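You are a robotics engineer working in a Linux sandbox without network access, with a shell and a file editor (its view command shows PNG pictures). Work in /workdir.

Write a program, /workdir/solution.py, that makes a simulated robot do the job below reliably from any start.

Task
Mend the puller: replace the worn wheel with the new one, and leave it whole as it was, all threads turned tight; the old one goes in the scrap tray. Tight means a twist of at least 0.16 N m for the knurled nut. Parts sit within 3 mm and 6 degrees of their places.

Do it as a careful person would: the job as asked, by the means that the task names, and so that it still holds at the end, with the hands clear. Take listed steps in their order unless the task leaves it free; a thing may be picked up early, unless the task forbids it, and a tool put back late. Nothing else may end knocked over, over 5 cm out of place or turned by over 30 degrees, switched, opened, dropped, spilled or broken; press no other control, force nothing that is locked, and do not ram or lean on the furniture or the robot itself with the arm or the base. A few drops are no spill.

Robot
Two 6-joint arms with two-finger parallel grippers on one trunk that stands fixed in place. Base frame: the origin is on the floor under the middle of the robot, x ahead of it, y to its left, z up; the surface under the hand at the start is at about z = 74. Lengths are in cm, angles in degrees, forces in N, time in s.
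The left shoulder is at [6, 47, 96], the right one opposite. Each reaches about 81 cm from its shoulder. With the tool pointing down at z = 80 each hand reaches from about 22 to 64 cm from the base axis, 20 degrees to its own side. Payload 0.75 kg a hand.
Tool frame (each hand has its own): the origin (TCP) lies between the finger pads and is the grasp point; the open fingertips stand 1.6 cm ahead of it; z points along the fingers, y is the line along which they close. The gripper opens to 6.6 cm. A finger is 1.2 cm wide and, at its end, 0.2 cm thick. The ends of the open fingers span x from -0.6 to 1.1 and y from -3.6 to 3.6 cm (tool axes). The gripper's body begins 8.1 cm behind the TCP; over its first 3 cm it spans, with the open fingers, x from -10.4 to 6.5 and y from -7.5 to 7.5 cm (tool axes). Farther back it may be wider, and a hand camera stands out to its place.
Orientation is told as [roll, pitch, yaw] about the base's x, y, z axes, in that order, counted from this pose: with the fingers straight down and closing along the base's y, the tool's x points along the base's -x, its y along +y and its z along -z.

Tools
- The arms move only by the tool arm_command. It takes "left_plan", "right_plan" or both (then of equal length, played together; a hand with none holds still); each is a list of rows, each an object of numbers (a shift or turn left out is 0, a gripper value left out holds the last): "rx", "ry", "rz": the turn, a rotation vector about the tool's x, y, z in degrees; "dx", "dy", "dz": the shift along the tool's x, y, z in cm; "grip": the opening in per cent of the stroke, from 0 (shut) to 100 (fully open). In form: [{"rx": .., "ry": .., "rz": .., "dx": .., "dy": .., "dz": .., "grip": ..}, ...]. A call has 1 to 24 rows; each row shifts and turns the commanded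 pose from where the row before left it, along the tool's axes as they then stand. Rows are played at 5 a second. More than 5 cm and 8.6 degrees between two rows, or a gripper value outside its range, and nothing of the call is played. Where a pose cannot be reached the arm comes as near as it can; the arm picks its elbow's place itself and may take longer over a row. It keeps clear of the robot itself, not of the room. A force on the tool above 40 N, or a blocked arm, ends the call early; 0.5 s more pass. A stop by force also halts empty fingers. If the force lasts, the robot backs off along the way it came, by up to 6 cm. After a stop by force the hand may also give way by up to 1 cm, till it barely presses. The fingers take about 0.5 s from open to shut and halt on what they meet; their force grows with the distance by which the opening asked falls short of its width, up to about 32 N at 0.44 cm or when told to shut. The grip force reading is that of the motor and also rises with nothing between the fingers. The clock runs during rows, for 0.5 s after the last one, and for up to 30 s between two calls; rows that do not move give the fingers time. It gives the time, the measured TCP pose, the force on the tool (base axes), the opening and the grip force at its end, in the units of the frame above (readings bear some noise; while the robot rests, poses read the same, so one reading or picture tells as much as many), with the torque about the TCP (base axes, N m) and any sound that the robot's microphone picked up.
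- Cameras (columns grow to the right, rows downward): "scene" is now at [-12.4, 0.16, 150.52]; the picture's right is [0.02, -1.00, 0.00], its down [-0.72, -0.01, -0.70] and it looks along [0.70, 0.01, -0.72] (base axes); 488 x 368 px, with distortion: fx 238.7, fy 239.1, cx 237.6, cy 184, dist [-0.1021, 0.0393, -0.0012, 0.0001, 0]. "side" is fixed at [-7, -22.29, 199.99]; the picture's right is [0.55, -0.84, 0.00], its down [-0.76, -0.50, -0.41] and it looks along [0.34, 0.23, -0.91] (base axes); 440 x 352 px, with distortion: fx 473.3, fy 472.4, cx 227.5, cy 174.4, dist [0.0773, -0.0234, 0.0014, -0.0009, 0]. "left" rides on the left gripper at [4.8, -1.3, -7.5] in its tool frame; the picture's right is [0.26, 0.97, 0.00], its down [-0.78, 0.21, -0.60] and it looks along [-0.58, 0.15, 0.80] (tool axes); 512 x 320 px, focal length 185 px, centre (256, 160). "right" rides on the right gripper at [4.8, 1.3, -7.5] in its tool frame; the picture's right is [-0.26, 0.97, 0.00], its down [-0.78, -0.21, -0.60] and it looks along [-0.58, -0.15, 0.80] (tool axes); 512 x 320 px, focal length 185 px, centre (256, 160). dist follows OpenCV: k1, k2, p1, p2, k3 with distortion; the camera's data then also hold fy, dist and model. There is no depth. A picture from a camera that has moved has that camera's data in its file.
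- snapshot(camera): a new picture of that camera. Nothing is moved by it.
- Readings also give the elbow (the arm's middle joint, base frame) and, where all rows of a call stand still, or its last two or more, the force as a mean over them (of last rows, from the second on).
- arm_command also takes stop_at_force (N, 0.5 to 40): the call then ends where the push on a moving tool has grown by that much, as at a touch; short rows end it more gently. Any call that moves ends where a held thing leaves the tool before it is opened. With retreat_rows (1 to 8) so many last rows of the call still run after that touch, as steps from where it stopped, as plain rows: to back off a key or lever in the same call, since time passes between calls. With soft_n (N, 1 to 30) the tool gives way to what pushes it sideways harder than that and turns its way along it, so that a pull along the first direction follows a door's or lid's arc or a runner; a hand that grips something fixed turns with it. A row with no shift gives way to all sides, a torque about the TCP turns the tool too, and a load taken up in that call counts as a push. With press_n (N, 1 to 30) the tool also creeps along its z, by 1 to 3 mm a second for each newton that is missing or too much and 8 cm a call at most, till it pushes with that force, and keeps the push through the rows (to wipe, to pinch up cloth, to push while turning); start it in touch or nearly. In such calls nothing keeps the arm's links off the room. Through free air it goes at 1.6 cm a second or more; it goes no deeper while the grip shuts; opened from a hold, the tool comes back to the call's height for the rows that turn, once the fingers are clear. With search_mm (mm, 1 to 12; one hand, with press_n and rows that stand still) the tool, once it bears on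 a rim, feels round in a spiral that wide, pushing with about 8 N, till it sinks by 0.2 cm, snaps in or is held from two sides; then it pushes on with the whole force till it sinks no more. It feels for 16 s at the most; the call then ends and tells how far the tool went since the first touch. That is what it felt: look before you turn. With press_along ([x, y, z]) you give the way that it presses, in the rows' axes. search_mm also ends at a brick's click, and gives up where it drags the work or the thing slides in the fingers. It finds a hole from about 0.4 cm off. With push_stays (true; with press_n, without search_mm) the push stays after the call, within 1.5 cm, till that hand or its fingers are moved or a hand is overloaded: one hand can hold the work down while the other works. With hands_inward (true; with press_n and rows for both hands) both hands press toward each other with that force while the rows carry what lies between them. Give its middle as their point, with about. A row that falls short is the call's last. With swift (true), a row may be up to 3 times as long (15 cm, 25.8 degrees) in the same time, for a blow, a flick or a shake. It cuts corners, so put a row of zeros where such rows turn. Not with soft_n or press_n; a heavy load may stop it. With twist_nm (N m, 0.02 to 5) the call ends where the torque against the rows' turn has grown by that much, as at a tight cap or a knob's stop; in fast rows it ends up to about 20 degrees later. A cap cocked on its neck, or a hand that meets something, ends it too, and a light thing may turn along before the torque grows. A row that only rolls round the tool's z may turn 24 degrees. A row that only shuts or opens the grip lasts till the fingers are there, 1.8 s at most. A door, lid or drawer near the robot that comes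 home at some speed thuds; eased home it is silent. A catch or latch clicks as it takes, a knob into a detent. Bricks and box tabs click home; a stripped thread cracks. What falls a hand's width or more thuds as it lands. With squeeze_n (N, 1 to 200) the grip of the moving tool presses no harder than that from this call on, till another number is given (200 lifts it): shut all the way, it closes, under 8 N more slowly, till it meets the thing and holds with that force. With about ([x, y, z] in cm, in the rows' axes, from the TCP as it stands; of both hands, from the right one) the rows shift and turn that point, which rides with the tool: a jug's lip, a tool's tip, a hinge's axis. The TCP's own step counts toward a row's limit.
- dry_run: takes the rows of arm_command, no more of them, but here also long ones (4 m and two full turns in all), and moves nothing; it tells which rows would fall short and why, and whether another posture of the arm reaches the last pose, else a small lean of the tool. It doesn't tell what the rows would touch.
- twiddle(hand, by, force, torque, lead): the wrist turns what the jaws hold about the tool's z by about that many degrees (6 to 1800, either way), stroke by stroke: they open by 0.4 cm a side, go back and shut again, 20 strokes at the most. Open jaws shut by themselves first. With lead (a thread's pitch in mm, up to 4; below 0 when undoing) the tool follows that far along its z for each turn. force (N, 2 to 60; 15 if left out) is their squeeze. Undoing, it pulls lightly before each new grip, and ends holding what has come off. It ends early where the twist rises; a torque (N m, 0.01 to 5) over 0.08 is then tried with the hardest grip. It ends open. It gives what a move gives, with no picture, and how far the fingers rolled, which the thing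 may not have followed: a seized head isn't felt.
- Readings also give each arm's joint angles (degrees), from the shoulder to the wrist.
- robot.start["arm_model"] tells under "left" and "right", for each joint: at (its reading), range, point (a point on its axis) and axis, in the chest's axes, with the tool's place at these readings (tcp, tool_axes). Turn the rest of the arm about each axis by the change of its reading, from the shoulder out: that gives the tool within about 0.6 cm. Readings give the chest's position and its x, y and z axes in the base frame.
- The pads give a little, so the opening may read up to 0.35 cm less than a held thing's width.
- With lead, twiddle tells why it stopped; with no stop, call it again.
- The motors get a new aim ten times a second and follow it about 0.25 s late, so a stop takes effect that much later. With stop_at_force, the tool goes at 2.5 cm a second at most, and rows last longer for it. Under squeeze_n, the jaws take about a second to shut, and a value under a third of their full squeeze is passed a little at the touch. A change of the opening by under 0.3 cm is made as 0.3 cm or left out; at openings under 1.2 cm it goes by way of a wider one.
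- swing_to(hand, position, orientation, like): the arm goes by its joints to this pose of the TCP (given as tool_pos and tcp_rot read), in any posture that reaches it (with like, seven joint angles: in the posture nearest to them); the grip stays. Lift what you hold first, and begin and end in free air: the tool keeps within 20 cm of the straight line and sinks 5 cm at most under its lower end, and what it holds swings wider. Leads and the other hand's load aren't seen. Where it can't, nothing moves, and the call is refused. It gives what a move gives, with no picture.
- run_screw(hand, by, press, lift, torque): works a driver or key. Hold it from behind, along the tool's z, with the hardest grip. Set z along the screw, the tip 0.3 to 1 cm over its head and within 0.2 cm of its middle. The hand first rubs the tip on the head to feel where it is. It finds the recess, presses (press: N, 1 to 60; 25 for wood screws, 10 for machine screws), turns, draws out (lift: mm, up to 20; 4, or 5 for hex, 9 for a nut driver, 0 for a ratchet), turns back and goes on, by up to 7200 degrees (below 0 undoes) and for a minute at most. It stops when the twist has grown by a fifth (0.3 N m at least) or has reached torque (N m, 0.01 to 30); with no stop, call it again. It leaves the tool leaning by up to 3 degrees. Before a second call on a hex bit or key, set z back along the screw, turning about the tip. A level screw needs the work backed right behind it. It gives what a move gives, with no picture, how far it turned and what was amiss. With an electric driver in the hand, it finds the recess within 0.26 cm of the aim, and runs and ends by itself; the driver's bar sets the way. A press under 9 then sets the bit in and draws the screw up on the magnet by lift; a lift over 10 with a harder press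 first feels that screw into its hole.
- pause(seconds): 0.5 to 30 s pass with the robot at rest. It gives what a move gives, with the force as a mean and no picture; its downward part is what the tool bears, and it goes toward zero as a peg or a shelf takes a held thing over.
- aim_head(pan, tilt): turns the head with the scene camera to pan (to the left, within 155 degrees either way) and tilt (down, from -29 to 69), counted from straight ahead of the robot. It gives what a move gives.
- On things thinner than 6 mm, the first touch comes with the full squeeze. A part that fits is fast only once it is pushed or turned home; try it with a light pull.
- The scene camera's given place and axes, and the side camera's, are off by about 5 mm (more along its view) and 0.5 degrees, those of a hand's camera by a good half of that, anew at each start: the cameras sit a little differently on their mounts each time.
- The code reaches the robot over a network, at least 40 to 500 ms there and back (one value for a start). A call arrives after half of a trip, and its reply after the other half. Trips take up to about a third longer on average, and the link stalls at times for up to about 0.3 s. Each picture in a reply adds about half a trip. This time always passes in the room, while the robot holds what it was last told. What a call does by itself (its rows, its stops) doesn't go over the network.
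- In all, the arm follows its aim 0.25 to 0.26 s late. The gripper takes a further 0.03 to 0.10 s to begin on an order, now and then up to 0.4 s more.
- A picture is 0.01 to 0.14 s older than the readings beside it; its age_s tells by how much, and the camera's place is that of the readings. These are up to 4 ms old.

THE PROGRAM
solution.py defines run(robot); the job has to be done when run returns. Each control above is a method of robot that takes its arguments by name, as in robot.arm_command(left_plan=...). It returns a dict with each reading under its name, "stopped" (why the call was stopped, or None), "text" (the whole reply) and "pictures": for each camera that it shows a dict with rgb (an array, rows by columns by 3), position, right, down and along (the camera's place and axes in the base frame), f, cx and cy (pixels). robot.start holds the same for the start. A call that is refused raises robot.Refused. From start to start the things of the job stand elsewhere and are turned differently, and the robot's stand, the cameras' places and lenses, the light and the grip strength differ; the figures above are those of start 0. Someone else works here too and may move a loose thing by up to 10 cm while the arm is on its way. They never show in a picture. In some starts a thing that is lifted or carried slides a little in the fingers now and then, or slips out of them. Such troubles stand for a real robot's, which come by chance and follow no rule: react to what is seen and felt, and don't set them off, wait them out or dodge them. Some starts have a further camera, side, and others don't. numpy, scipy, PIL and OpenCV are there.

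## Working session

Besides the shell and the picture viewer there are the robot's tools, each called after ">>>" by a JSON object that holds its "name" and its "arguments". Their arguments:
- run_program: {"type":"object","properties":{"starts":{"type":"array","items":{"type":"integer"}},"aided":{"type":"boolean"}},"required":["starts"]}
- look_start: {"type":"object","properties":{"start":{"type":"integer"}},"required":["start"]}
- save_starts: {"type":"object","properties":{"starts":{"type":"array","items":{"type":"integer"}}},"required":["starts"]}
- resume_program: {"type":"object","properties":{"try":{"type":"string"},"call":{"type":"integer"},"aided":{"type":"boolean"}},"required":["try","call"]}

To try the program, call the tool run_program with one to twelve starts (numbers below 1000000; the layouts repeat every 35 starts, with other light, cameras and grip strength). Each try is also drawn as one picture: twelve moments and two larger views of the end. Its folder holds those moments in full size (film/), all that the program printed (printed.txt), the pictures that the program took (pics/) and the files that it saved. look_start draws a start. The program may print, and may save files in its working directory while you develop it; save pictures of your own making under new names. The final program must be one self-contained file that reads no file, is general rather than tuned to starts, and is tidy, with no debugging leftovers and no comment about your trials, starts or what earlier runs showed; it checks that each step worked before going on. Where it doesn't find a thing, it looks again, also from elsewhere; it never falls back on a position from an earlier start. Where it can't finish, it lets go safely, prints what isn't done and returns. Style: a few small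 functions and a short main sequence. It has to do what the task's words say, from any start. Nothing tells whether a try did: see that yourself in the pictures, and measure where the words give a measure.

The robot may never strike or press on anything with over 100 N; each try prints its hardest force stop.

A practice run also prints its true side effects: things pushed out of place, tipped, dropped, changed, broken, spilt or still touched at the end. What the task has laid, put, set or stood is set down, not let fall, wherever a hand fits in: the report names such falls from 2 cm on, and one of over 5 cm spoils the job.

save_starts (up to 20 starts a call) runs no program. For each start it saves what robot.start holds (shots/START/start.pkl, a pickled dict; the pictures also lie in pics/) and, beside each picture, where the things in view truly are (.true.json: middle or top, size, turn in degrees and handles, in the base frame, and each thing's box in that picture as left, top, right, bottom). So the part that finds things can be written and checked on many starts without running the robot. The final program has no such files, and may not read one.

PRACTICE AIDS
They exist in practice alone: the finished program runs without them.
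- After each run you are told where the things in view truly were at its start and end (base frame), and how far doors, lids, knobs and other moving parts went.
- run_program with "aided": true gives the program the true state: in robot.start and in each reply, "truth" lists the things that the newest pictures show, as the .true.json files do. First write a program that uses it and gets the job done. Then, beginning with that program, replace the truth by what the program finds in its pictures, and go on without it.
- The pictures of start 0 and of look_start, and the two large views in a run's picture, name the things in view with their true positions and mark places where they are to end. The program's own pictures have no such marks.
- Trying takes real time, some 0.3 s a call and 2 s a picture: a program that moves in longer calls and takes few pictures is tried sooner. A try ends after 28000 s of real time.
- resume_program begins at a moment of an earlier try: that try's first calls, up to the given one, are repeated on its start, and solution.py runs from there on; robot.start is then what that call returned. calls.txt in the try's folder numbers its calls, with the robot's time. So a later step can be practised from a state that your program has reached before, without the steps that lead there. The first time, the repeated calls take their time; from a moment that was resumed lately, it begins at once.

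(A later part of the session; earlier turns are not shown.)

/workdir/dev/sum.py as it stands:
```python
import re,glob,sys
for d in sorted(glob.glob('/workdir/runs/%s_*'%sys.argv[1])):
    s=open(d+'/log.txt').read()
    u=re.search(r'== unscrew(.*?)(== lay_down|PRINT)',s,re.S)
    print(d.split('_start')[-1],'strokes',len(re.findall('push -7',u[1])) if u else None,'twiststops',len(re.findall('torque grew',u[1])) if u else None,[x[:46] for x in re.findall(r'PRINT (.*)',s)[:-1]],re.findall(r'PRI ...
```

>>> {"name": "run_program", "arguments": {"starts": [192,193,194,195,196,197,198,199,200,201,202,203], "aided": true}}

```text
start 192: the program ran to its end; ended at 583 s after 335 calls; force stops 0; side effects: none; picture: runs/073_start192/film.png
truly, at the start (base frame, cm): wheel middle [31.4, 15.1, 75.1], turned 12.0 degrees; wheel middle [43.5, 5.5, 83.1], turned -90.0 degrees; toothed pulley middle [43.5, 5.5, 85.2], turned -90.0 degrees; knurled nut middle [43.5, 5.5, 87.3], turned -90.0 degrees; worn wheel middle [43.5, 5.5, 78.5], turned -90.0 degrees; scrap tray top [44.5, -9.7, 74.4], turned -90.0 degrees; binding thread cone middle [33.5, -24.2, 82.4], turned -40.0 degrees; binding thread cone middle [46.0, -24.2, 82.4], turned 10.0 degrees; scrap tray middle [44.5, -9.7, 75.5], turned -90.0 degrees; puller leaflet middle [65.9, 5.8, 87.3], turned -92.0 degrees; binding thread cone middle [58.5, -24.2, 82.4], turned -90.0 degrees; square post middle [55.0, -34.7, 86.6], turned -90.0 degrees
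truly, at the end (base frame, cm): wheel middle [43.5, 5.5, 78.5], turned -16.0 degrees; spacer sleeve middle [43.5, 5.5, 80.8], turned -11.0 degrees; wheel middle [43.5, 5.5, 83.1], turned -90.0 degrees; toothed pulley middle [43.5, 5.5, 85.2], turned -90.0 degrees; knurled nut middle [43.5, 5.5, 87.4], turned 128.0 degrees; worn wheel middle [44.7, -9.7, 75.5], turned -146.0 degrees; scrap tray top [44.6, -9.6, 74.4], turned -90.0 degrees; binding thread cone middle [33.5, -24.2, 82.4], turned -40.0 degrees; binding thread cone middle [46.0, -24.2, 82.4], turned 10.0 degrees; square post middle [55.0, -34.7, 86.6], turned -90.0 degrees; thread guide bar middle [32.0, -53.2, 75.8], turned -90.0 degrees; bar rest middle [32.0, -53.2, 74.7], turned -90.0 degrees; square post middle [61.0, -34.7, 86.6], turned -90.0 degrees; binding thread cone middle [58.5, -24.2, 82.4], turned -90.0 degrees; thread stand foot middle [45.0, -53.2, 79.7], turned -90.0 degrees
The puller is mended and the worn wheel lies in the scrap tray.

start 193: the program ran to its end; ended at 519 s after 318 calls; force stops 0; side effects: none; picture: runs/073_start193/film.png
truly, at the start (base frame, cm): wheel middle [36.1, 10.7, 75.1], turned 179.0 degrees; spacer sleeve middle [38.5, -4.5, 80.8], turned -90.0 degrees; wheel middle [38.5, -4.5, 83.1], turned -90.0 degrees; toothed pulley middle [38.5, -4.5, 85.2], turned -90.0 degrees; knurled nut middle [38.5, -4.5, 87.3], turned -90.0 degrees; worn wheel middle [38.5, -4.5, 78.5], turned -90.0 degrees; scrap tray top [39.5, -19.7, 74.4], turned -90.0 degrees; binding thread cone middle [28.5, -34.2, 82.4], turned -40.0 degrees; binding thread cone middle [41.0, -34.2, 82.4], turned 10.0 degrees; scrap tray middle [39.5, -19.7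, 75.5], turned -90.0 degrees; puller leaflet middle [57.2, -3.9, 87.3], turned -90.0 degrees; binding thread cone middle [53.5, -34.2, 82.4], turned -90.0 degrees; square post middle [50.0, -44.7, 86.6], turned -90.0 degrees; square post middle [56.0, -44.7, 86.6], turned -90.0 degrees
truly, at the end (base frame, cm): wheel middle [38.5, -4.5, 78.5], turned 149.0 degrees; spacer sleeve middle [38.5, -4.5, 80.8], turned -108.0 degrees; wheel middle [38.5, -4.5, 83.1], turned -93.0 degrees; toothed pulley middle [38.5, -4.5, 85.2], turned -72.0 degrees; knurled nut middle [38.5, -4.5, 87.3], turned 130.0 degrees; worn wheel middle [39.6, -19.5, 75.5], turned -117.0 degrees; scrap tray top [39.7, -19.5, 74.4], turned -90.0 degrees; binding thread cone middle [28.5, -34.2, 82.4], turned -40.0 degrees; binding thread cone middle [41.0, -34.2, 82.4], turned 10.0 degrees; square post middle [50.0, -44.7, 86.6], turned -90.0 degrees; binding thread cone middle [53.5, -34.2, 82.4], turned -90.0 degrees; square post middle [56.0, -44.7, 86.6], turned -90.0 degrees; scrap tray middle [39.7, -19.5, 75.5], turned -90.0 degrees; door lever middle [71.4, 36.1, 102.1], turned to -0.0 degrees (shut 0.0, open 40.0); post holder middle [53.0, -44.7, 75.6], turned 0.0 degrees
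truly, parts that move: door lever turns from 0 (shut) to 40 (open) degrees: -0 at the start, -0 to -0 on the way, -0 at the end
The puller is mended and the worn wheel lies in the scrap tray.

start 194: the program ran to its end; ended at 572 s after 342 calls; force stops 0; side effects: none; picture: runs/073_start194/film.png
truly, at the start (base frame, cm): wheel middle [40.9, 13.5, 75.1], turned -174.0 degrees; spacer sleeve middle [38.5, 0.5, 80.8], turned -90.0 degrees; wheel middle [38.5, 0.5, 83.1], turned -90.0 degrees; toothed pulley middle [38.5, 0.5, 85.2], turned -90.0 degrees; knurled nut middle [38.5, 0.5, 87.3], turned -90.0 degrees; worn wheel middle [38.5, 0.5, 78.5], turned -90.0 degrees; scrap tray top [39.5, -14.7, 74.4], turned -90.0 degrees; binding thread cone middle [28.5, -29.2, 82.4], turned -40.0 degrees; binding thread cone middle [41.0, -29.2, 82.4], turned 10.0 degrees; scrap tray middle [39.5, -14.7, 75.5], turned -90.0 degrees; puller leaflet middle [64.9, 0.7, 87.3], turned -88.0 degrees; binding thread cone middle [53.5, -29.2, 82.4], turned -90.0 degrees; square post middle [50.0, -39.7, 86.6], turned -90.0 degrees
truly, at the end (base frame, cm): wheel middle [38.5, 0.5, 78.5], turned -171.0 degrees; spacer sleeve middle [38.5, 0.5, 80.8], turned -82.0 degrees; wheel middle [38.5, 0.5, 83.1], turned -105.0 degrees; toothed pulley middle [38.5, 0.5, 85.2], turned -104.0 degrees; knurled nut middle [38.5, 0.5, 87.4], turned 73.0 degrees; worn wheel middle [39.8, -14.3, 75.5], turned -110.0 degrees; scrap tray top [39.6, -14.7, 74.4], turned -90.0 degrees; binding thread cone middle [28.5, -29.2, 82.4], turned -40.0 degrees; binding thread cone middle [41.0, -29.2, 82.4], turned 10.0 degrees; square post middle [50.0, -39.7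, 86.6], turned -90.0 degrees; square post middle [56.0, -39.7, 86.6], turned -90.0 degrees; binding thread cone middle [53.5, -29.2, 82.4], turned -90.0 degrees; scrap tray middle [39.6, -14.7, 75.5], turned -90.0 degrees; thread guide bar middle [27.0, -58.2, 75.8], turned -90.0 degrees; bar rest middle [27.0, -58.2, 74.7], turned -90.0 degrees; post holder middle [53.0, -39.7, 75.6], turned 0.0 degrees
truly, parts that move: door lever turns from 0 (shut) to 40 (open) degrees: -0 at the start, -0 to -0 on the way, -0 at the end
Setback: the sleeve is not where it was.
The puller is mended and the worn wheel lies in the scrap tray.

start 195: the program ran to its end; ended at 535 s after 322 calls; force stops 0; side effects: none; picture: runs/073_start195/film.png
truly, at the start (base frame, cm): wheel middle [31.4, 12.5, 75.1], turned 115.0 degrees; spacer sleeve middle [43.5, 15.5, 80.8], turned -90.0 degrees; wheel middle [43.5, 15.5, 83.1], turned -90.0 degrees; toothed pulley middle [43.5, 15.5, 85.2], turned -90.0 degrees; knurled nut middle [43.5, 15.5, 87.3], turned -90.0 degrees; worn wheel middle [43.5, 15.5, 78.5], turned -90.0 degrees; scrap tray top [44.5, 0.3, 74.4], turned -90.0 degrees; binding thread cone middle [33.5, -14.2, 82.4], turned -40.0 degrees; binding thread cone middle [46.0, -14.2, 82.4], turned 10.0 degrees; scrap tray middle [44.5, 0.3, 75.5], turned -90.0 degrees; binding thread cone middle [58.5, -14.2, 82.4], turned -90.0 degrees; square post middle [55.0, -24.7, 86.6], turned -90.0 degrees; square post middle [61.0, -24.7, 86.6], turned -90.0 degrees; post holder middle [58.0, -24.7, 75.6], turned 0.0 degrees; puller leaflet middle [65.8, 14.6, 87.3], turned -82.0 degrees; door lever middle [76.4, 56.1, 102.1], turned to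 -0.0 degrees (shut 0.0, open 40.0)
truly, at the end (base frame, cm): wheel middle [43.5, 15.5, 78.5], turned 9.0 degrees; spacer sleeve middle [43.5, 15.5, 80.8], turned -93.0 degrees; wheel middle [43.5, 15.5, 83.1], turned -110.0 degrees; toothed pulley middle [43.5, 15.5, 85.2], turned -91.0 degrees; knurled nut middle [43.5, 15.5, 87.4], turned 125.0 degrees; worn wheel middle [44.8, 1.0, 75.5], turned -21.0 degrees; scrap tray top [44.5, 0.5, 74.4], turned -89.0 degrees; binding thread cone middle [33.5, -14.2, 82.4], turned -40.0 degrees; thread guide bar middle [32.0, -43.2, 75.8], turned -90.0 degrees; bar rest middle [32.0, -43.2, 74.7], turned -90.0 degrees; square post middle [55.0, -24.7, 86.6], turned -90.0 degrees; binding thread cone middle [46.0, -14.2, 82.4], turned 10.0 degrees; thread stand foot middle [45.0, -43.2, 79.7], turned -90.0 degrees; square post middle [61.0, -24.7, 86.6], turned -90.0 degrees
truly, parts that move: door lever turns from 0 (shut) to 40 (open) degrees: -0 at the start, -0 to -0 on the way, -0 at the end
The puller is mended and the worn wheel lies in the scrap tray.

start 196: the program ran to its end; ended at 544 s after 327 calls; force stops 0; side effects: none; picture: runs/073_start196/film.png
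truly, at the start (base frame, cm): wheel middle [43.3, 17.5, 75.1], turned 14.0 degrees; wheel middle [43.5, 5.5, 83.1], turned -90.0 degrees; toothed pulley middle [43.5, 5.5, 85.2], turned -90.0 degrees; knurled nut middle [43.5, 5.5, 87.3], turned -90.0 degrees; worn wheel middle [43.5, 5.5, 78.5], turned -90.0 degrees; scrap tray top [44.5, -9.7, 74.4], turned -90.0 degrees; binding thread cone middle [33.5, -24.2, 82.4], turned -40.0 degrees; binding thread cone middle [46.0, -24.2, 82.4], turned 10.0 degrees; scrap tray middle [44.5, -9.7, 75.5], turned -90.0 degrees; binding thread cone middle [58.5, -24.2, 82.4], turned -90.0 degrees; square post middle [55.0, -34.7, 86.6], turned -90.0 degrees; square post middle [61.0, -34.7, 86.6], turned -90.0 degrees; puller leaflet middle [67.0, 3.9, 87.3], turned -87.0 degrees; post holder middle [58.0, -34.7, 75.6], turned 0.0 degrees
truly, at the end (base frame, cm): wheel middle [43.5, 5.5, 78.5], turned 80.0 degrees; spacer sleeve middle [43.5, 5.5, 80.8], turned -104.0 degrees; wheel middle [43.5, 5.5, 83.1], turned -20.0 degrees; toothed pulley middle [43.5, 5.5, 85.3], turned -89.0 degrees; knurled nut middle [43.5, 5.5, 87.4], turned 135.0 degrees; worn wheel middle [44.5, -9.3, 75.5], turned -146.0 degrees; scrap tray top [44.6, -9.6, 74.4], turned -90.0 degrees; binding thread cone middle [33.5, -24.2, 82.4], turned -40.0 degrees; binding thread cone middle [46.0, -24.2, 82.4], turned 10.0 degrees; square post middle [55.0, -34.7, 86.6], turned -90.0 degrees; thread guide bar middle [32.0, -53.2, 75.8], turned -90.0 degrees; square post middle [61.0, -34.7, 86.6], turned -90.0 degrees; bar rest middle [32.0, -53.2, 74.7], turned -90.0 degrees; binding thread cone middle [58.5, -24.2, 82.4], turned -90.0 degrees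; thread stand foot middle [45.0, -53.2, 79.7], turned -90.0 degrees
The puller is mended and the worn wheel lies in the scrap tray.

start 197: the program ran to its end; ended at 642 s after 334 calls; force stops 0; side effects: none; picture: runs/073_start197/film.png
truly, at the start (base frame, cm): wheel middle [38.5, 14.3, 75.1], turned -72.0 degrees; wheel middle [38.5, 0.5, 83.1], turned -90.0 degrees; toothed pulley middle [38.5, 0.5, 85.2], turned -90.0 degrees; knurled nut middle [38.5, 0.5, 87.3], turned -90.0 degrees; worn wheel middle [38.5, 0.5, 78.5], turned -90.0 degrees; scrap tray top [39.5, -14.7, 74.4], turned -90.0 degrees; binding thread cone middle [28.5, -29.2, 82.4], turned -40.0 degrees; binding thread cone middle [41.0, -29.2, 82.4], turned 10.0 degrees; scrap tray middle [39.5, -14.7, 75.5], turned -90.0 degrees; binding thread cone middle [53.5, -29.2, 82.4], turned -90.0 degrees; puller leaflet middle [60.8, -1.4, 87.3], turned -90.0 degrees; square post middle [50.0, -39.7, 86.6], turned -90.0 degrees; square post middle [56.0, -39.7, 86.6], turned -90.0 degrees; post holder middle [53.0, -39.7, 75.6], turned 0.0 degrees
truly, at the end (base frame, cm): wheel middle [38.5, 0.5, 78.5], turned -98.0 degrees; spacer sleeve middle [38.5, 0.5, 80.8], turned -70.0 degrees; wheel middle [38.5, 0.5, 83.1], turned 1.0 degrees; toothed pulley middle [38.5, 0.5, 85.2], turned -97.0 degrees; knurled nut middle [38.5, 0.5, 87.3], turned 147.0 degrees; worn wheel middle [39.8, -14.8, 75.5], turned -178.0 degrees; scrap tray top [39.7, -14.4, 74.4], turned -90.0 degrees; binding thread cone middle [28.5, -29.2, 82.4], turned -40.0 degrees; binding thread cone middle [41.0, -29.2, 82.4], turned 10.0 degrees; square post middle [50.0, -39.7, 86.6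], turned -90.0 degrees; square post middle [56.0, -39.7, 86.6], turned -90.0 degrees; binding thread cone middle [53.5, -29.2, 82.4], turned -90.0 degrees; scrap tray middle [39.7, -14.4, 75.5], turned -90.0 degrees; thread guide bar middle [27.0, -58.2, 75.8], turned -90.0 degrees; post holder middle [53.0, -39.7, 75.6], turned 0.0 degrees; bar rest middle [27.0, -58.2, 74.7], turned -90.0 degrees
truly, parts that move: door lever turns from 0 (shut) to 40 (open) degrees: -0 at the start, -0 to -0 on the way, -0 at the end
The puller is mended and the worn wheel lies in the scrap tray.

start 198: the program ran to its end; ended at 579 s after 328 calls; force stops 0; side effects: none; picture: runs/073_start198/film.png
truly, at the start (base frame, cm): wheel middle [44.8, 16.4, 75.1], turned 56.0 degrees; spacer sleeve middle [38.5, 0.5, 80.8], turned -90.0 degrees; wheel middle [38.5, 0.5, 83.1], turned -90.0 degrees; toothed pulley middle [38.5, 0.5, 85.2], turned -90.0 degrees; knurled nut middle [38.5, 0.5, 87.3], turned -90.0 degrees; worn wheel middle [38.5, 0.5, 78.5], turned -90.0 degrees; scrap tray top [39.5, -14.7, 74.4], turned -90.0 degrees; binding thread cone middle [28.5, -29.2, 82.4], turned -40.0 degrees; binding thread cone middle [41.0, -29.2, 82.4], turned 10.0 degrees; scrap tray middle [39.5, -14.7, 75.5], turned -90.0 degrees; puller leaflet middle [65.0, 0.5, 87.3], turned -91.0 degrees; binding thread cone middle [53.5, -29.2, 82.4], turned -90.0 degrees; square post middle [50.0, -39.7, 86.6], turned -90.0 degrees
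truly, at the end (base frame, cm): wheel middle [38.5, 0.5, 78.5], turned 54.0 degrees; spacer sleeve middle [38.5, 0.5, 80.8], turned -66.0 degrees; wheel middle [38.5, 0.5, 83.1], turned -79.0 degrees; toothed pulley middle [38.5, 0.5, 85.2], turned -74.0 degrees; knurled nut middle [38.5, 0.5, 87.4], turned 139.0 degrees; worn wheel middle [40.0, -14.8, 75.5], turned -177.0 degrees; scrap tray top [39.5, -14.7, 74.4], turned -90.0 degrees; binding thread cone middle [28.5, -29.2, 82.4], turned -40.0 degrees; binding thread cone middle [41.0, -29.2, 82.4], turned 10.0 degrees; square post middle [50.0, -39.7, 86.6], turned -90.0 degrees; square post middle [56.0, -39.7, 86.6], turned -90.0 degrees; binding thread cone middle [53.5, -29.2, 82.4], turned -90.0 degrees; thread guide bar middle [27.0, -58.2, 75.8], turned -90.0 degrees; scrap tray middle [39.5, -14.7, 75.5], turned -90.0 degrees; bar rest middle [27.0, -58.2, 74.7], turned -90.0 degrees; post holder middle [53.0, -39.7, 75.6], turned 0.0 degrees
truly, parts that move: door lever turns from 0 (shut) to 40 (open) degrees: -0 at the start, -0 to -0 on the way, -0 at the end
The puller is mended and the worn wheel lies in the scrap tray.

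start 199: the program ran to its end; ended at 567 s after 349 calls; force stops 0; side effects: none; picture: runs/073_start199/film.png
truly, at the start (base frame, cm): wheel middle [37.0, 15.5, 75.1], turned 128.0 degrees; wheel middle [38.5, 0.5, 83.1], turned -90.0 degrees; toothed pulley middle [38.5, 0.5, 85.2], turned -90.0 degrees; knurled nut middle [38.5, 0.5, 87.3], turned -90.0 degrees; worn wheel middle [38.5, 0.5, 78.5], turned -90.0 degrees; scrap tray top [39.5, -14.7, 74.4], turned -90.0 degrees; binding thread cone middle [28.5, -29.2, 82.4], turned -40.0 degrees; binding thread cone middle [41.0, -29.2, 82.4], turned 10.0 degrees; scrap tray middle [39.5, -14.7, 75.5], turned -90.0 degrees; binding thread cone middle [53.5, -29.2, 82.4], turned -90.0 degrees
truly, at the end (base frame, cm): wheel middle [38.5, 0.5, 78.5], turned -121.0 degrees; spacer sleeve middle [38.5, 0.5, 80.8], turned -87.0 degrees; wheel middle [38.5, 0.5, 83.1], turned -74.0 degrees; toothed pulley middle [38.5, 0.5, 85.2], turned -113.0 degrees; knurled nut middle [38.5, 0.5, 87.4], turned 61.0 degrees; worn wheel middle [39.9, -14.7, 75.5], turned -123.0 degrees; scrap tray top [39.5, -14.7, 74.4], turned -90.0 degrees; binding thread cone middle [28.5, -29.2, 82.4], turned -40.0 degrees; binding thread cone middle [41.0, -29.2, 82.4], turned 10.0 degrees; square post middle [50.0, -39.7, 86.6], turned -90.0 degrees; square post middle [56.0, -39.7, 86.6], turned -90.0 degrees; binding thread cone middle [53.5, -29.2, 82.4], turned -90.0 degrees; thread guide bar middle [27.0, -58.2, 75.8], turned -90.0 degrees; scrap tray middle [39.5, -14.7, 75.5], turned -90.0 degrees; bar rest middle [27.0, -58.2, 74.7], turned -90.0 degrees; post holder middle [53.0, -39.7,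 75.6], turned 0.0 degrees
truly, parts that move: door lever turns from 0 (shut) to 40 (open) degrees: -0 at the start, -0 to -0 on the way, -0 at the end
Setback: the new wheel is not where it was.
The puller is mended and the worn wheel lies in the scrap tray.

start 200: the program ran to its end; ended at 561 s after 314 calls; force stops 0; side effects: none; picture: runs/073_start200/film.png
truly, at the start (base frame, cm): wheel middle [34.4, 26.3, 75.1], turned -133.0 degrees; wheel middle [38.5, 10.5, 83.1], turned -90.0 degrees; toothed pulley middle [38.5, 10.5, 85.2], turned -90.0 degrees; knurled nut middle [38.5, 10.5, 87.3], turned -90.0 degrees; worn wheel middle [38.5, 10.5, 78.5], turned -90.0 degrees; scrap tray top [39.5, -4.7, 74.4], turned -90.0 degrees; binding thread cone middle [41.0, -19.2, 82.4], turned 10.0 degrees; binding thread cone middle [28.5, -19.2, 82.4], turned -40.0 degrees; scrap tray middle [39.5, -4.7, 75.5], turned -90.0 degrees; binding thread cone middle [53.5, -19.2, 82.4], turned -90.0 degrees; square post middle [50.0, -29.7, 86.6], turned -90.0 degrees; square post middle [56.0, -29.7, 86.6], turned -90.0 degrees; puller leaflet middle [65.8, 10.2, 87.3], turned -86.0 degrees; post holder middle [53.0, -29.7, 75.6], turned 0.0 degrees
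truly, at the end (base frame, cm): wheel middle [38.5, 10.5, 78.5], turned -130.0 degrees; spacer sleeve middle [38.5, 10.5, 80.8], turned -80.0 degrees; wheel middle [38.5, 10.5, 83.1], turned -104.0 degrees; toothed pulley middle [38.5, 10.5, 85.2], turned -105.0 degrees; knurled nut middle [38.5, 10.5, 87.3], turned 116.0 degrees; worn wheel middle [39.3, -4.1, 75.5], turned -20.0 degrees; scrap tray top [39.3, -4.4, 74.4], turned -89.0 degrees; binding thread cone middle [28.5, -19.2, 82.4], turned -40.0 degrees; square post middle [50.0, -29.7, 86.6], turned -90.0 degrees; binding thread cone middle [41.0, -19.2, 82.4], turned 10.0 degrees; thread guide bar middle [27.0, -48.2, 75.8], turned -90.0 degrees; square post middle [56.0, -29.7, 86.6], turned -90.0 degrees; bar rest middle [27.0, -48.2, 74.7], turned -90.0 degrees; thread stand foot middle [40.0, -48.2, 79.7], turned -90.0 degrees; binding thread cone middle [53.5, -19.2, 82.4], turned -90.0 degrees; cone holder middle [52.0, -39.2, 75.7], turned -90.0 degrees
The puller is mended and the worn wheel lies in the scrap tray.

start 201: the program ran to its end; ended at 601 s after 336 calls; force stops 0; side effects: none; picture: runs/073_start201/film.png
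truly, at the start (base frame, cm): wheel middle [48.1, 6.8, 75.1], turned -104.0 degrees; spacer sleeve middle [38.5, 0.5, 80.8], turned -90.0 degrees; wheel middle [38.5, 0.5, 83.1], turned -90.0 degrees; toothed pulley middle [38.5, 0.5, 85.2], turned -90.0 degrees; knurled nut middle [38.5, 0.5, 87.3], turned -90.0 degrees; worn wheel middle [38.5, 0.5, 78.5], turned -90.0 degrees; scrap tray top [39.5, -14.7, 74.4], turned -90.0 degrees; binding thread cone middle [28.5, -29.2, 82.4], turned -40.0 degrees; binding thread cone middle [41.0, -29.2, 82.4], turned 10.0 degrees; scrap tray middle [39.5, -14.7, 75.5], turned -90.0 degrees; puller leaflet middle [63.6, 0.8, 87.3], turned -91.0 degrees; binding thread cone middle [53.5, -29.2, 82.4], turned -90.0 degrees
truly, at the end (base frame, cm): wheel middle [38.5, 0.5, 78.5], turned -76.0 degrees; spacer sleeve middle [38.5, 0.5, 80.8], turned -87.0 degrees; wheel middle [38.5, 0.5, 83.1], turned -80.0 degrees; toothed pulley middle [38.5, 0.5, 85.2], turned -67.0 degrees; knurled nut middle [38.5, 0.5, 87.4], turned 141.0 degrees; worn wheel middle [39.9, -14.4, 75.5], turned -105.0 degrees; scrap tray top [39.5, -14.7, 74.4], turned -90.0 degrees; binding thread cone middle [28.5, -29.2, 82.4], turned -40.0 degrees; binding thread cone middle [41.0, -29.2, 82.4], turned 10.0 degrees; square post middle [50.0, -39.7, 86.6], turned -90.0 degrees; square post middle [56.0, -39.7, 86.6], turned -90.0 degrees; binding thread cone middle [53.5, -29.2, 82.4], turned -90.0 degrees; scrap tray middle [39.5, -14.7, 75.5], turned -90.0 degrees; thread guide bar middle [27.0, -58.2, 75.8], turned -90.0 degrees; bar rest middle [27.0, -58.2, 74.7], turned -90.0 degrees; post holder middle [53.0, -39.7, 75.6], turned 0.0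 degrees
truly, parts that move: door lever turns from 0 (shut) to 40 (open) degrees: -0 at the start, -0 to -0 on the way, -0 at the end
The puller is mended and the worn wheel lies in the scrap tray.

start 202: the program ran to its end; ended at 673 s after 336 calls; force stops 0; side effects: none; picture: runs/073_start202/film.png
truly, at the start (base frame, cm): wheel middle [43.8, 5.1, 75.1], turned 149.0 degrees; wheel middle [48.5, -9.5, 83.1], turned -90.0 degrees; toothed pulley middle [48.5, -9.5, 85.2], turned -90.0 degrees; knurled nut middle [48.5, -9.5, 87.3], turned -90.0 degrees; worn wheel middle [48.5, -9.5, 78.5], turned -90.0 degrees; scrap tray top [49.5, -24.7, 74.4], turned -90.0 degrees; binding thread cone middle [38.5, -39.2, 82.4], turned -40.0 degrees; binding thread cone middle [51.0, -39.2, 82.4], turned 10.0 degrees; scrap tray middle [49.5, -24.7, 75.5], turned -90.0 degrees; binding thread cone middle [63.5, -39.2, 82.4], turned -90.0 degrees; square post middle [60.0, -49.7, 86.6], turned -90.0 degrees
truly, at the end (base frame, cm): wheel middle [48.5, -9.5, 78.5], turned -178.0 degrees; spacer sleeve middle [48.5, -9.5, 80.8], turned 8.0 degrees; wheel middle [48.5, -9.5, 83.1], turned -99.0 degrees; toothed pulley middle [48.5, -9.5, 85.2], turned -87.0 degrees; knurled nut middle [48.5, -9.5, 87.4], turned 147.0 degrees; worn wheel middle [49.6, -24.3, 75.5], turned -119.0 degrees; scrap tray top [49.5, -24.7, 74.4], turned -90.0 degrees; binding thread cone middle [38.5, -39.2, 82.4], turned -40.0 degrees; binding thread cone middle [51.0, -39.2, 82.4], turned 10.0 degrees; scrap tray middle [49.5, -24.7, 75.5], turned -90.0 degrees; square post middle [60.0, -49.7, 86.6], turned -90.0 degrees
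Setback: the nut slipped out of the fingers.
The puller is mended and the worn wheel lies in the scrap tray.

start 203: the program ran to its end; ended at 618 s after 316 calls; force stops 0; side effects: none; picture: runs/073_start203/film.png
truly, at the start (base frame, cm): wheel middle [34.4, 16.7, 75.1], turned -165.0 degrees; wheel middle [38.5, 5.5, 83.1], turned -90.0 degrees; toothed pulley middle [38.5, 5.5, 85.2], turned -90.0 degrees; knurled nut middle [38.5, 5.5, 87.3], turned -90.0 degrees; worn wheel middle [38.5, 5.5, 78.5], turned -90.0 degrees; scrap tray top [39.5, -9.7, 74.4], turned -90.0 degrees; binding thread cone middle [28.5, -24.2, 82.4], turned -40.0 degrees; binding thread cone middle [41.0, -24.2, 82.4], turned 10.0 degrees; scrap tray middle [39.5, -9.7, 75.5], turned -90.0 degrees; puller leaflet middle [58.4, 5.3, 87.3], turned -90.0 degrees; binding thread cone middle [53.5, -24.2, 82.4], turned -90.0 degrees; square post middle [50.0, -34.7, 86.6], turned -90.0 degrees
truly, at the end (base frame, cm): wheel middle [38.6, 5.5, 78.5], turned 82.0 degrees; spacer sleeve middle [38.5, 5.5, 80.8], turned 173.0 degrees; wheel middle [38.5, 5.5, 83.1], turned -115.0 degrees; toothed pulley middle [38.5, 5.5, 85.2], turned -87.0 degrees; knurled nut middle [38.5, 5.5, 87.3], turned -166.0 degrees; worn wheel middle [39.5, -8.3, 75.5], turned -18.0 degrees; scrap tray top [39.4, -9.0, 74.4], turned -90.0 degrees; binding thread cone middle [28.5, -24.2, 82.4], turned -40.0 degrees; binding thread cone middle [41.0, -24.2, 82.4], turned 10.0 degrees; square post middle [50.0, -34.7, 86.6], turned -90.0 degrees; square post middle [56.0, -34.7, 86.6], turned -90.0 degrees; binding thread cone middle [53.5, -24.2, 82.4], turned -90.0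 degrees; thread guide bar middle [27.0, -53.2, 75.8], turned -90.0 degrees; bar rest middle [27.0, -53.2, 74.7], turned -90.0 degrees; thread stand foot middle [40.0, -53.2, 79.7], turned -90.0 degrees; post holder middle [53.0, -34.7, 75.6], turned 0.0 degrees
The puller is mended and the worn wheel lies in the scrap tray.
```

```bash
cd /workdir && python3 dev/sum.py 073; grep -v "fit_part\|match" runs/073_start202/log.txt | grep -B6 -A3 "Setback" | cut -c1-170; for s in 197 203; do grep -v "fit_part\|match" runs/073_start$s/log.txt | awk '/== lay_down/{exit} /roll -|push|!!/' | cut -c1-130 | tail -7; done
```

```text
192 strokes 7 twiststops 0 [] The puller is mended a 0
193 strokes 7 twiststops 0 [] The puller is mended a 0
194 strokes 8 twiststops 0 ['Setback: the sleeve is not where it was.'] The puller is mended a 0
195 strokes 7 twiststops 0 [] The puller is mended a 0
196 strokes 7 twiststops 0 [] The puller is mended a 0
197 strokes 7 twiststops 0 [] The puller is mended a 0
198 strokes 7 twiststops 0 [] The puller is mended a 0
199 strokes 8 twiststops 0 ['Setback: the new wheel is not where it was.'] The puller is mended a 0
200 strokes 7 twiststops 0 [] The puller is mended a 0
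201 strokes 7 twiststops 0 [] The puller is mended a 0
202 strokes 0 twiststops 0 ['Setback: the nut slipped out of the fingers.'] The puller is mended a 0
203 strokes 7 twiststops 0 [] The puller is mended a 0
 16   31    grip 100 6.6 0.1
 17   34    roll 152 [0.06, -0.17, 0.03] [1.5, 1.6, -1.8] j6 154.6 z 88.07
 18   35    r move [ 0.    0.   14.62] miss [0.18 0.02 0.27] 0.3 F [-0.4  0.3 -2.9] w 6.60
 20   38    grip 0 3.64 32.5
 21   42    roll -297 [0.39, -0.12, -0.04] [-4.5, -3.4, -0.2] j6 -139.0 z 89.71
 22   44    !! ['stopped in row 6 (right hand): the held thing left the tool; the commanded pose is now the measured one']
 22   44 PRINT Setback: the nut slipped out of the fingers.
 22   44 == recover  nut
 23   46    grip 100 6.6 0.0
 24   47    r move [ 0.1  -0.09 18.89] miss [-0.09 -0.1  -0.5 ] 0.5 F [-1.1 -0.3 -2.7] w 6.60
 45   97    push -7 rose 0.04 at [ 0.03  0.01 15.48] F [ 2.3  2.1 -6.3]
 51  111    roll -301 [0.42, 0.01, -0.01] [-1.0, -2.3, -0.4] j6 -139.2 z 89.32
 52  115    push -7 rose 0.22 at [-0.07 -0.06 15.25] F [ 4.8  4.9 -7. ]
 58  128    roll -300 [0.43, -0.02, -0.04] [5.2, 7.0, -2.2] j6 -139.5 z 89.46
 59  132    push -7 rose 0.02 at [ 0.03 -0.02 15.19] F [ 4.6  7.8 -8.4]
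 67  148    roll -300 [0.15, -0.09, 0.01] [0.2, -0.9, 0.7] j6 -139.8 z 89.8
 68  152    push -7 rose 4.94 at [-0.02 -0.06 20.45] F [ -7.3 -10.2  -3.7]
 44  100    push -7 rose 0.15 at [ 0.06  0.12 15.24] F [ 2.8 -2.5 -9.8]
 51  115    roll -298 [-0.11, -0.28, -0.03] [0.3, -0.4, -0.2] j6 139.5 z 89.63
 52  119    push -7 rose 0.27 at [ 0.06  0.16 15.36] F [ 6.4 -8.5 -9.3]
 58  132    roll -298 [0.03, -0.3, -0.05] [0.3, -1.0, -1.1] j6 139.2 z 90.05
 59  136    push -7 rose 0.05 at [ 0.09  0.08 15.56] F [  5.2  -5.2 -11.2]
 65  150    roll -298 [0.03, 0.03, -0.03] [3.3, -4.1, -1.1] j6 139.5 z 90.33
 66  154    push -7 rose 2.09 at [-0.06  0.24 17.88] F [ 2.3 -1.8 -5.1]
```

```bash
cd /workdir && cp dev/main.py solution.py && python3 -m py_compile solution.py && python3 -m pyflakes solution.py 2>/dev/null; grep -n "open(\|pickle\|truth\|_log" solution.py; md5sum solution.py dev/main_v53.py; awk 'length>120' solution.py | wc -l
```

```text
0f5d80be69f212073fbd0f07eb9f150e  solution.py
0f5d80be69f212073fbd0f07eb9f150e  dev/main_v53.py
0
```

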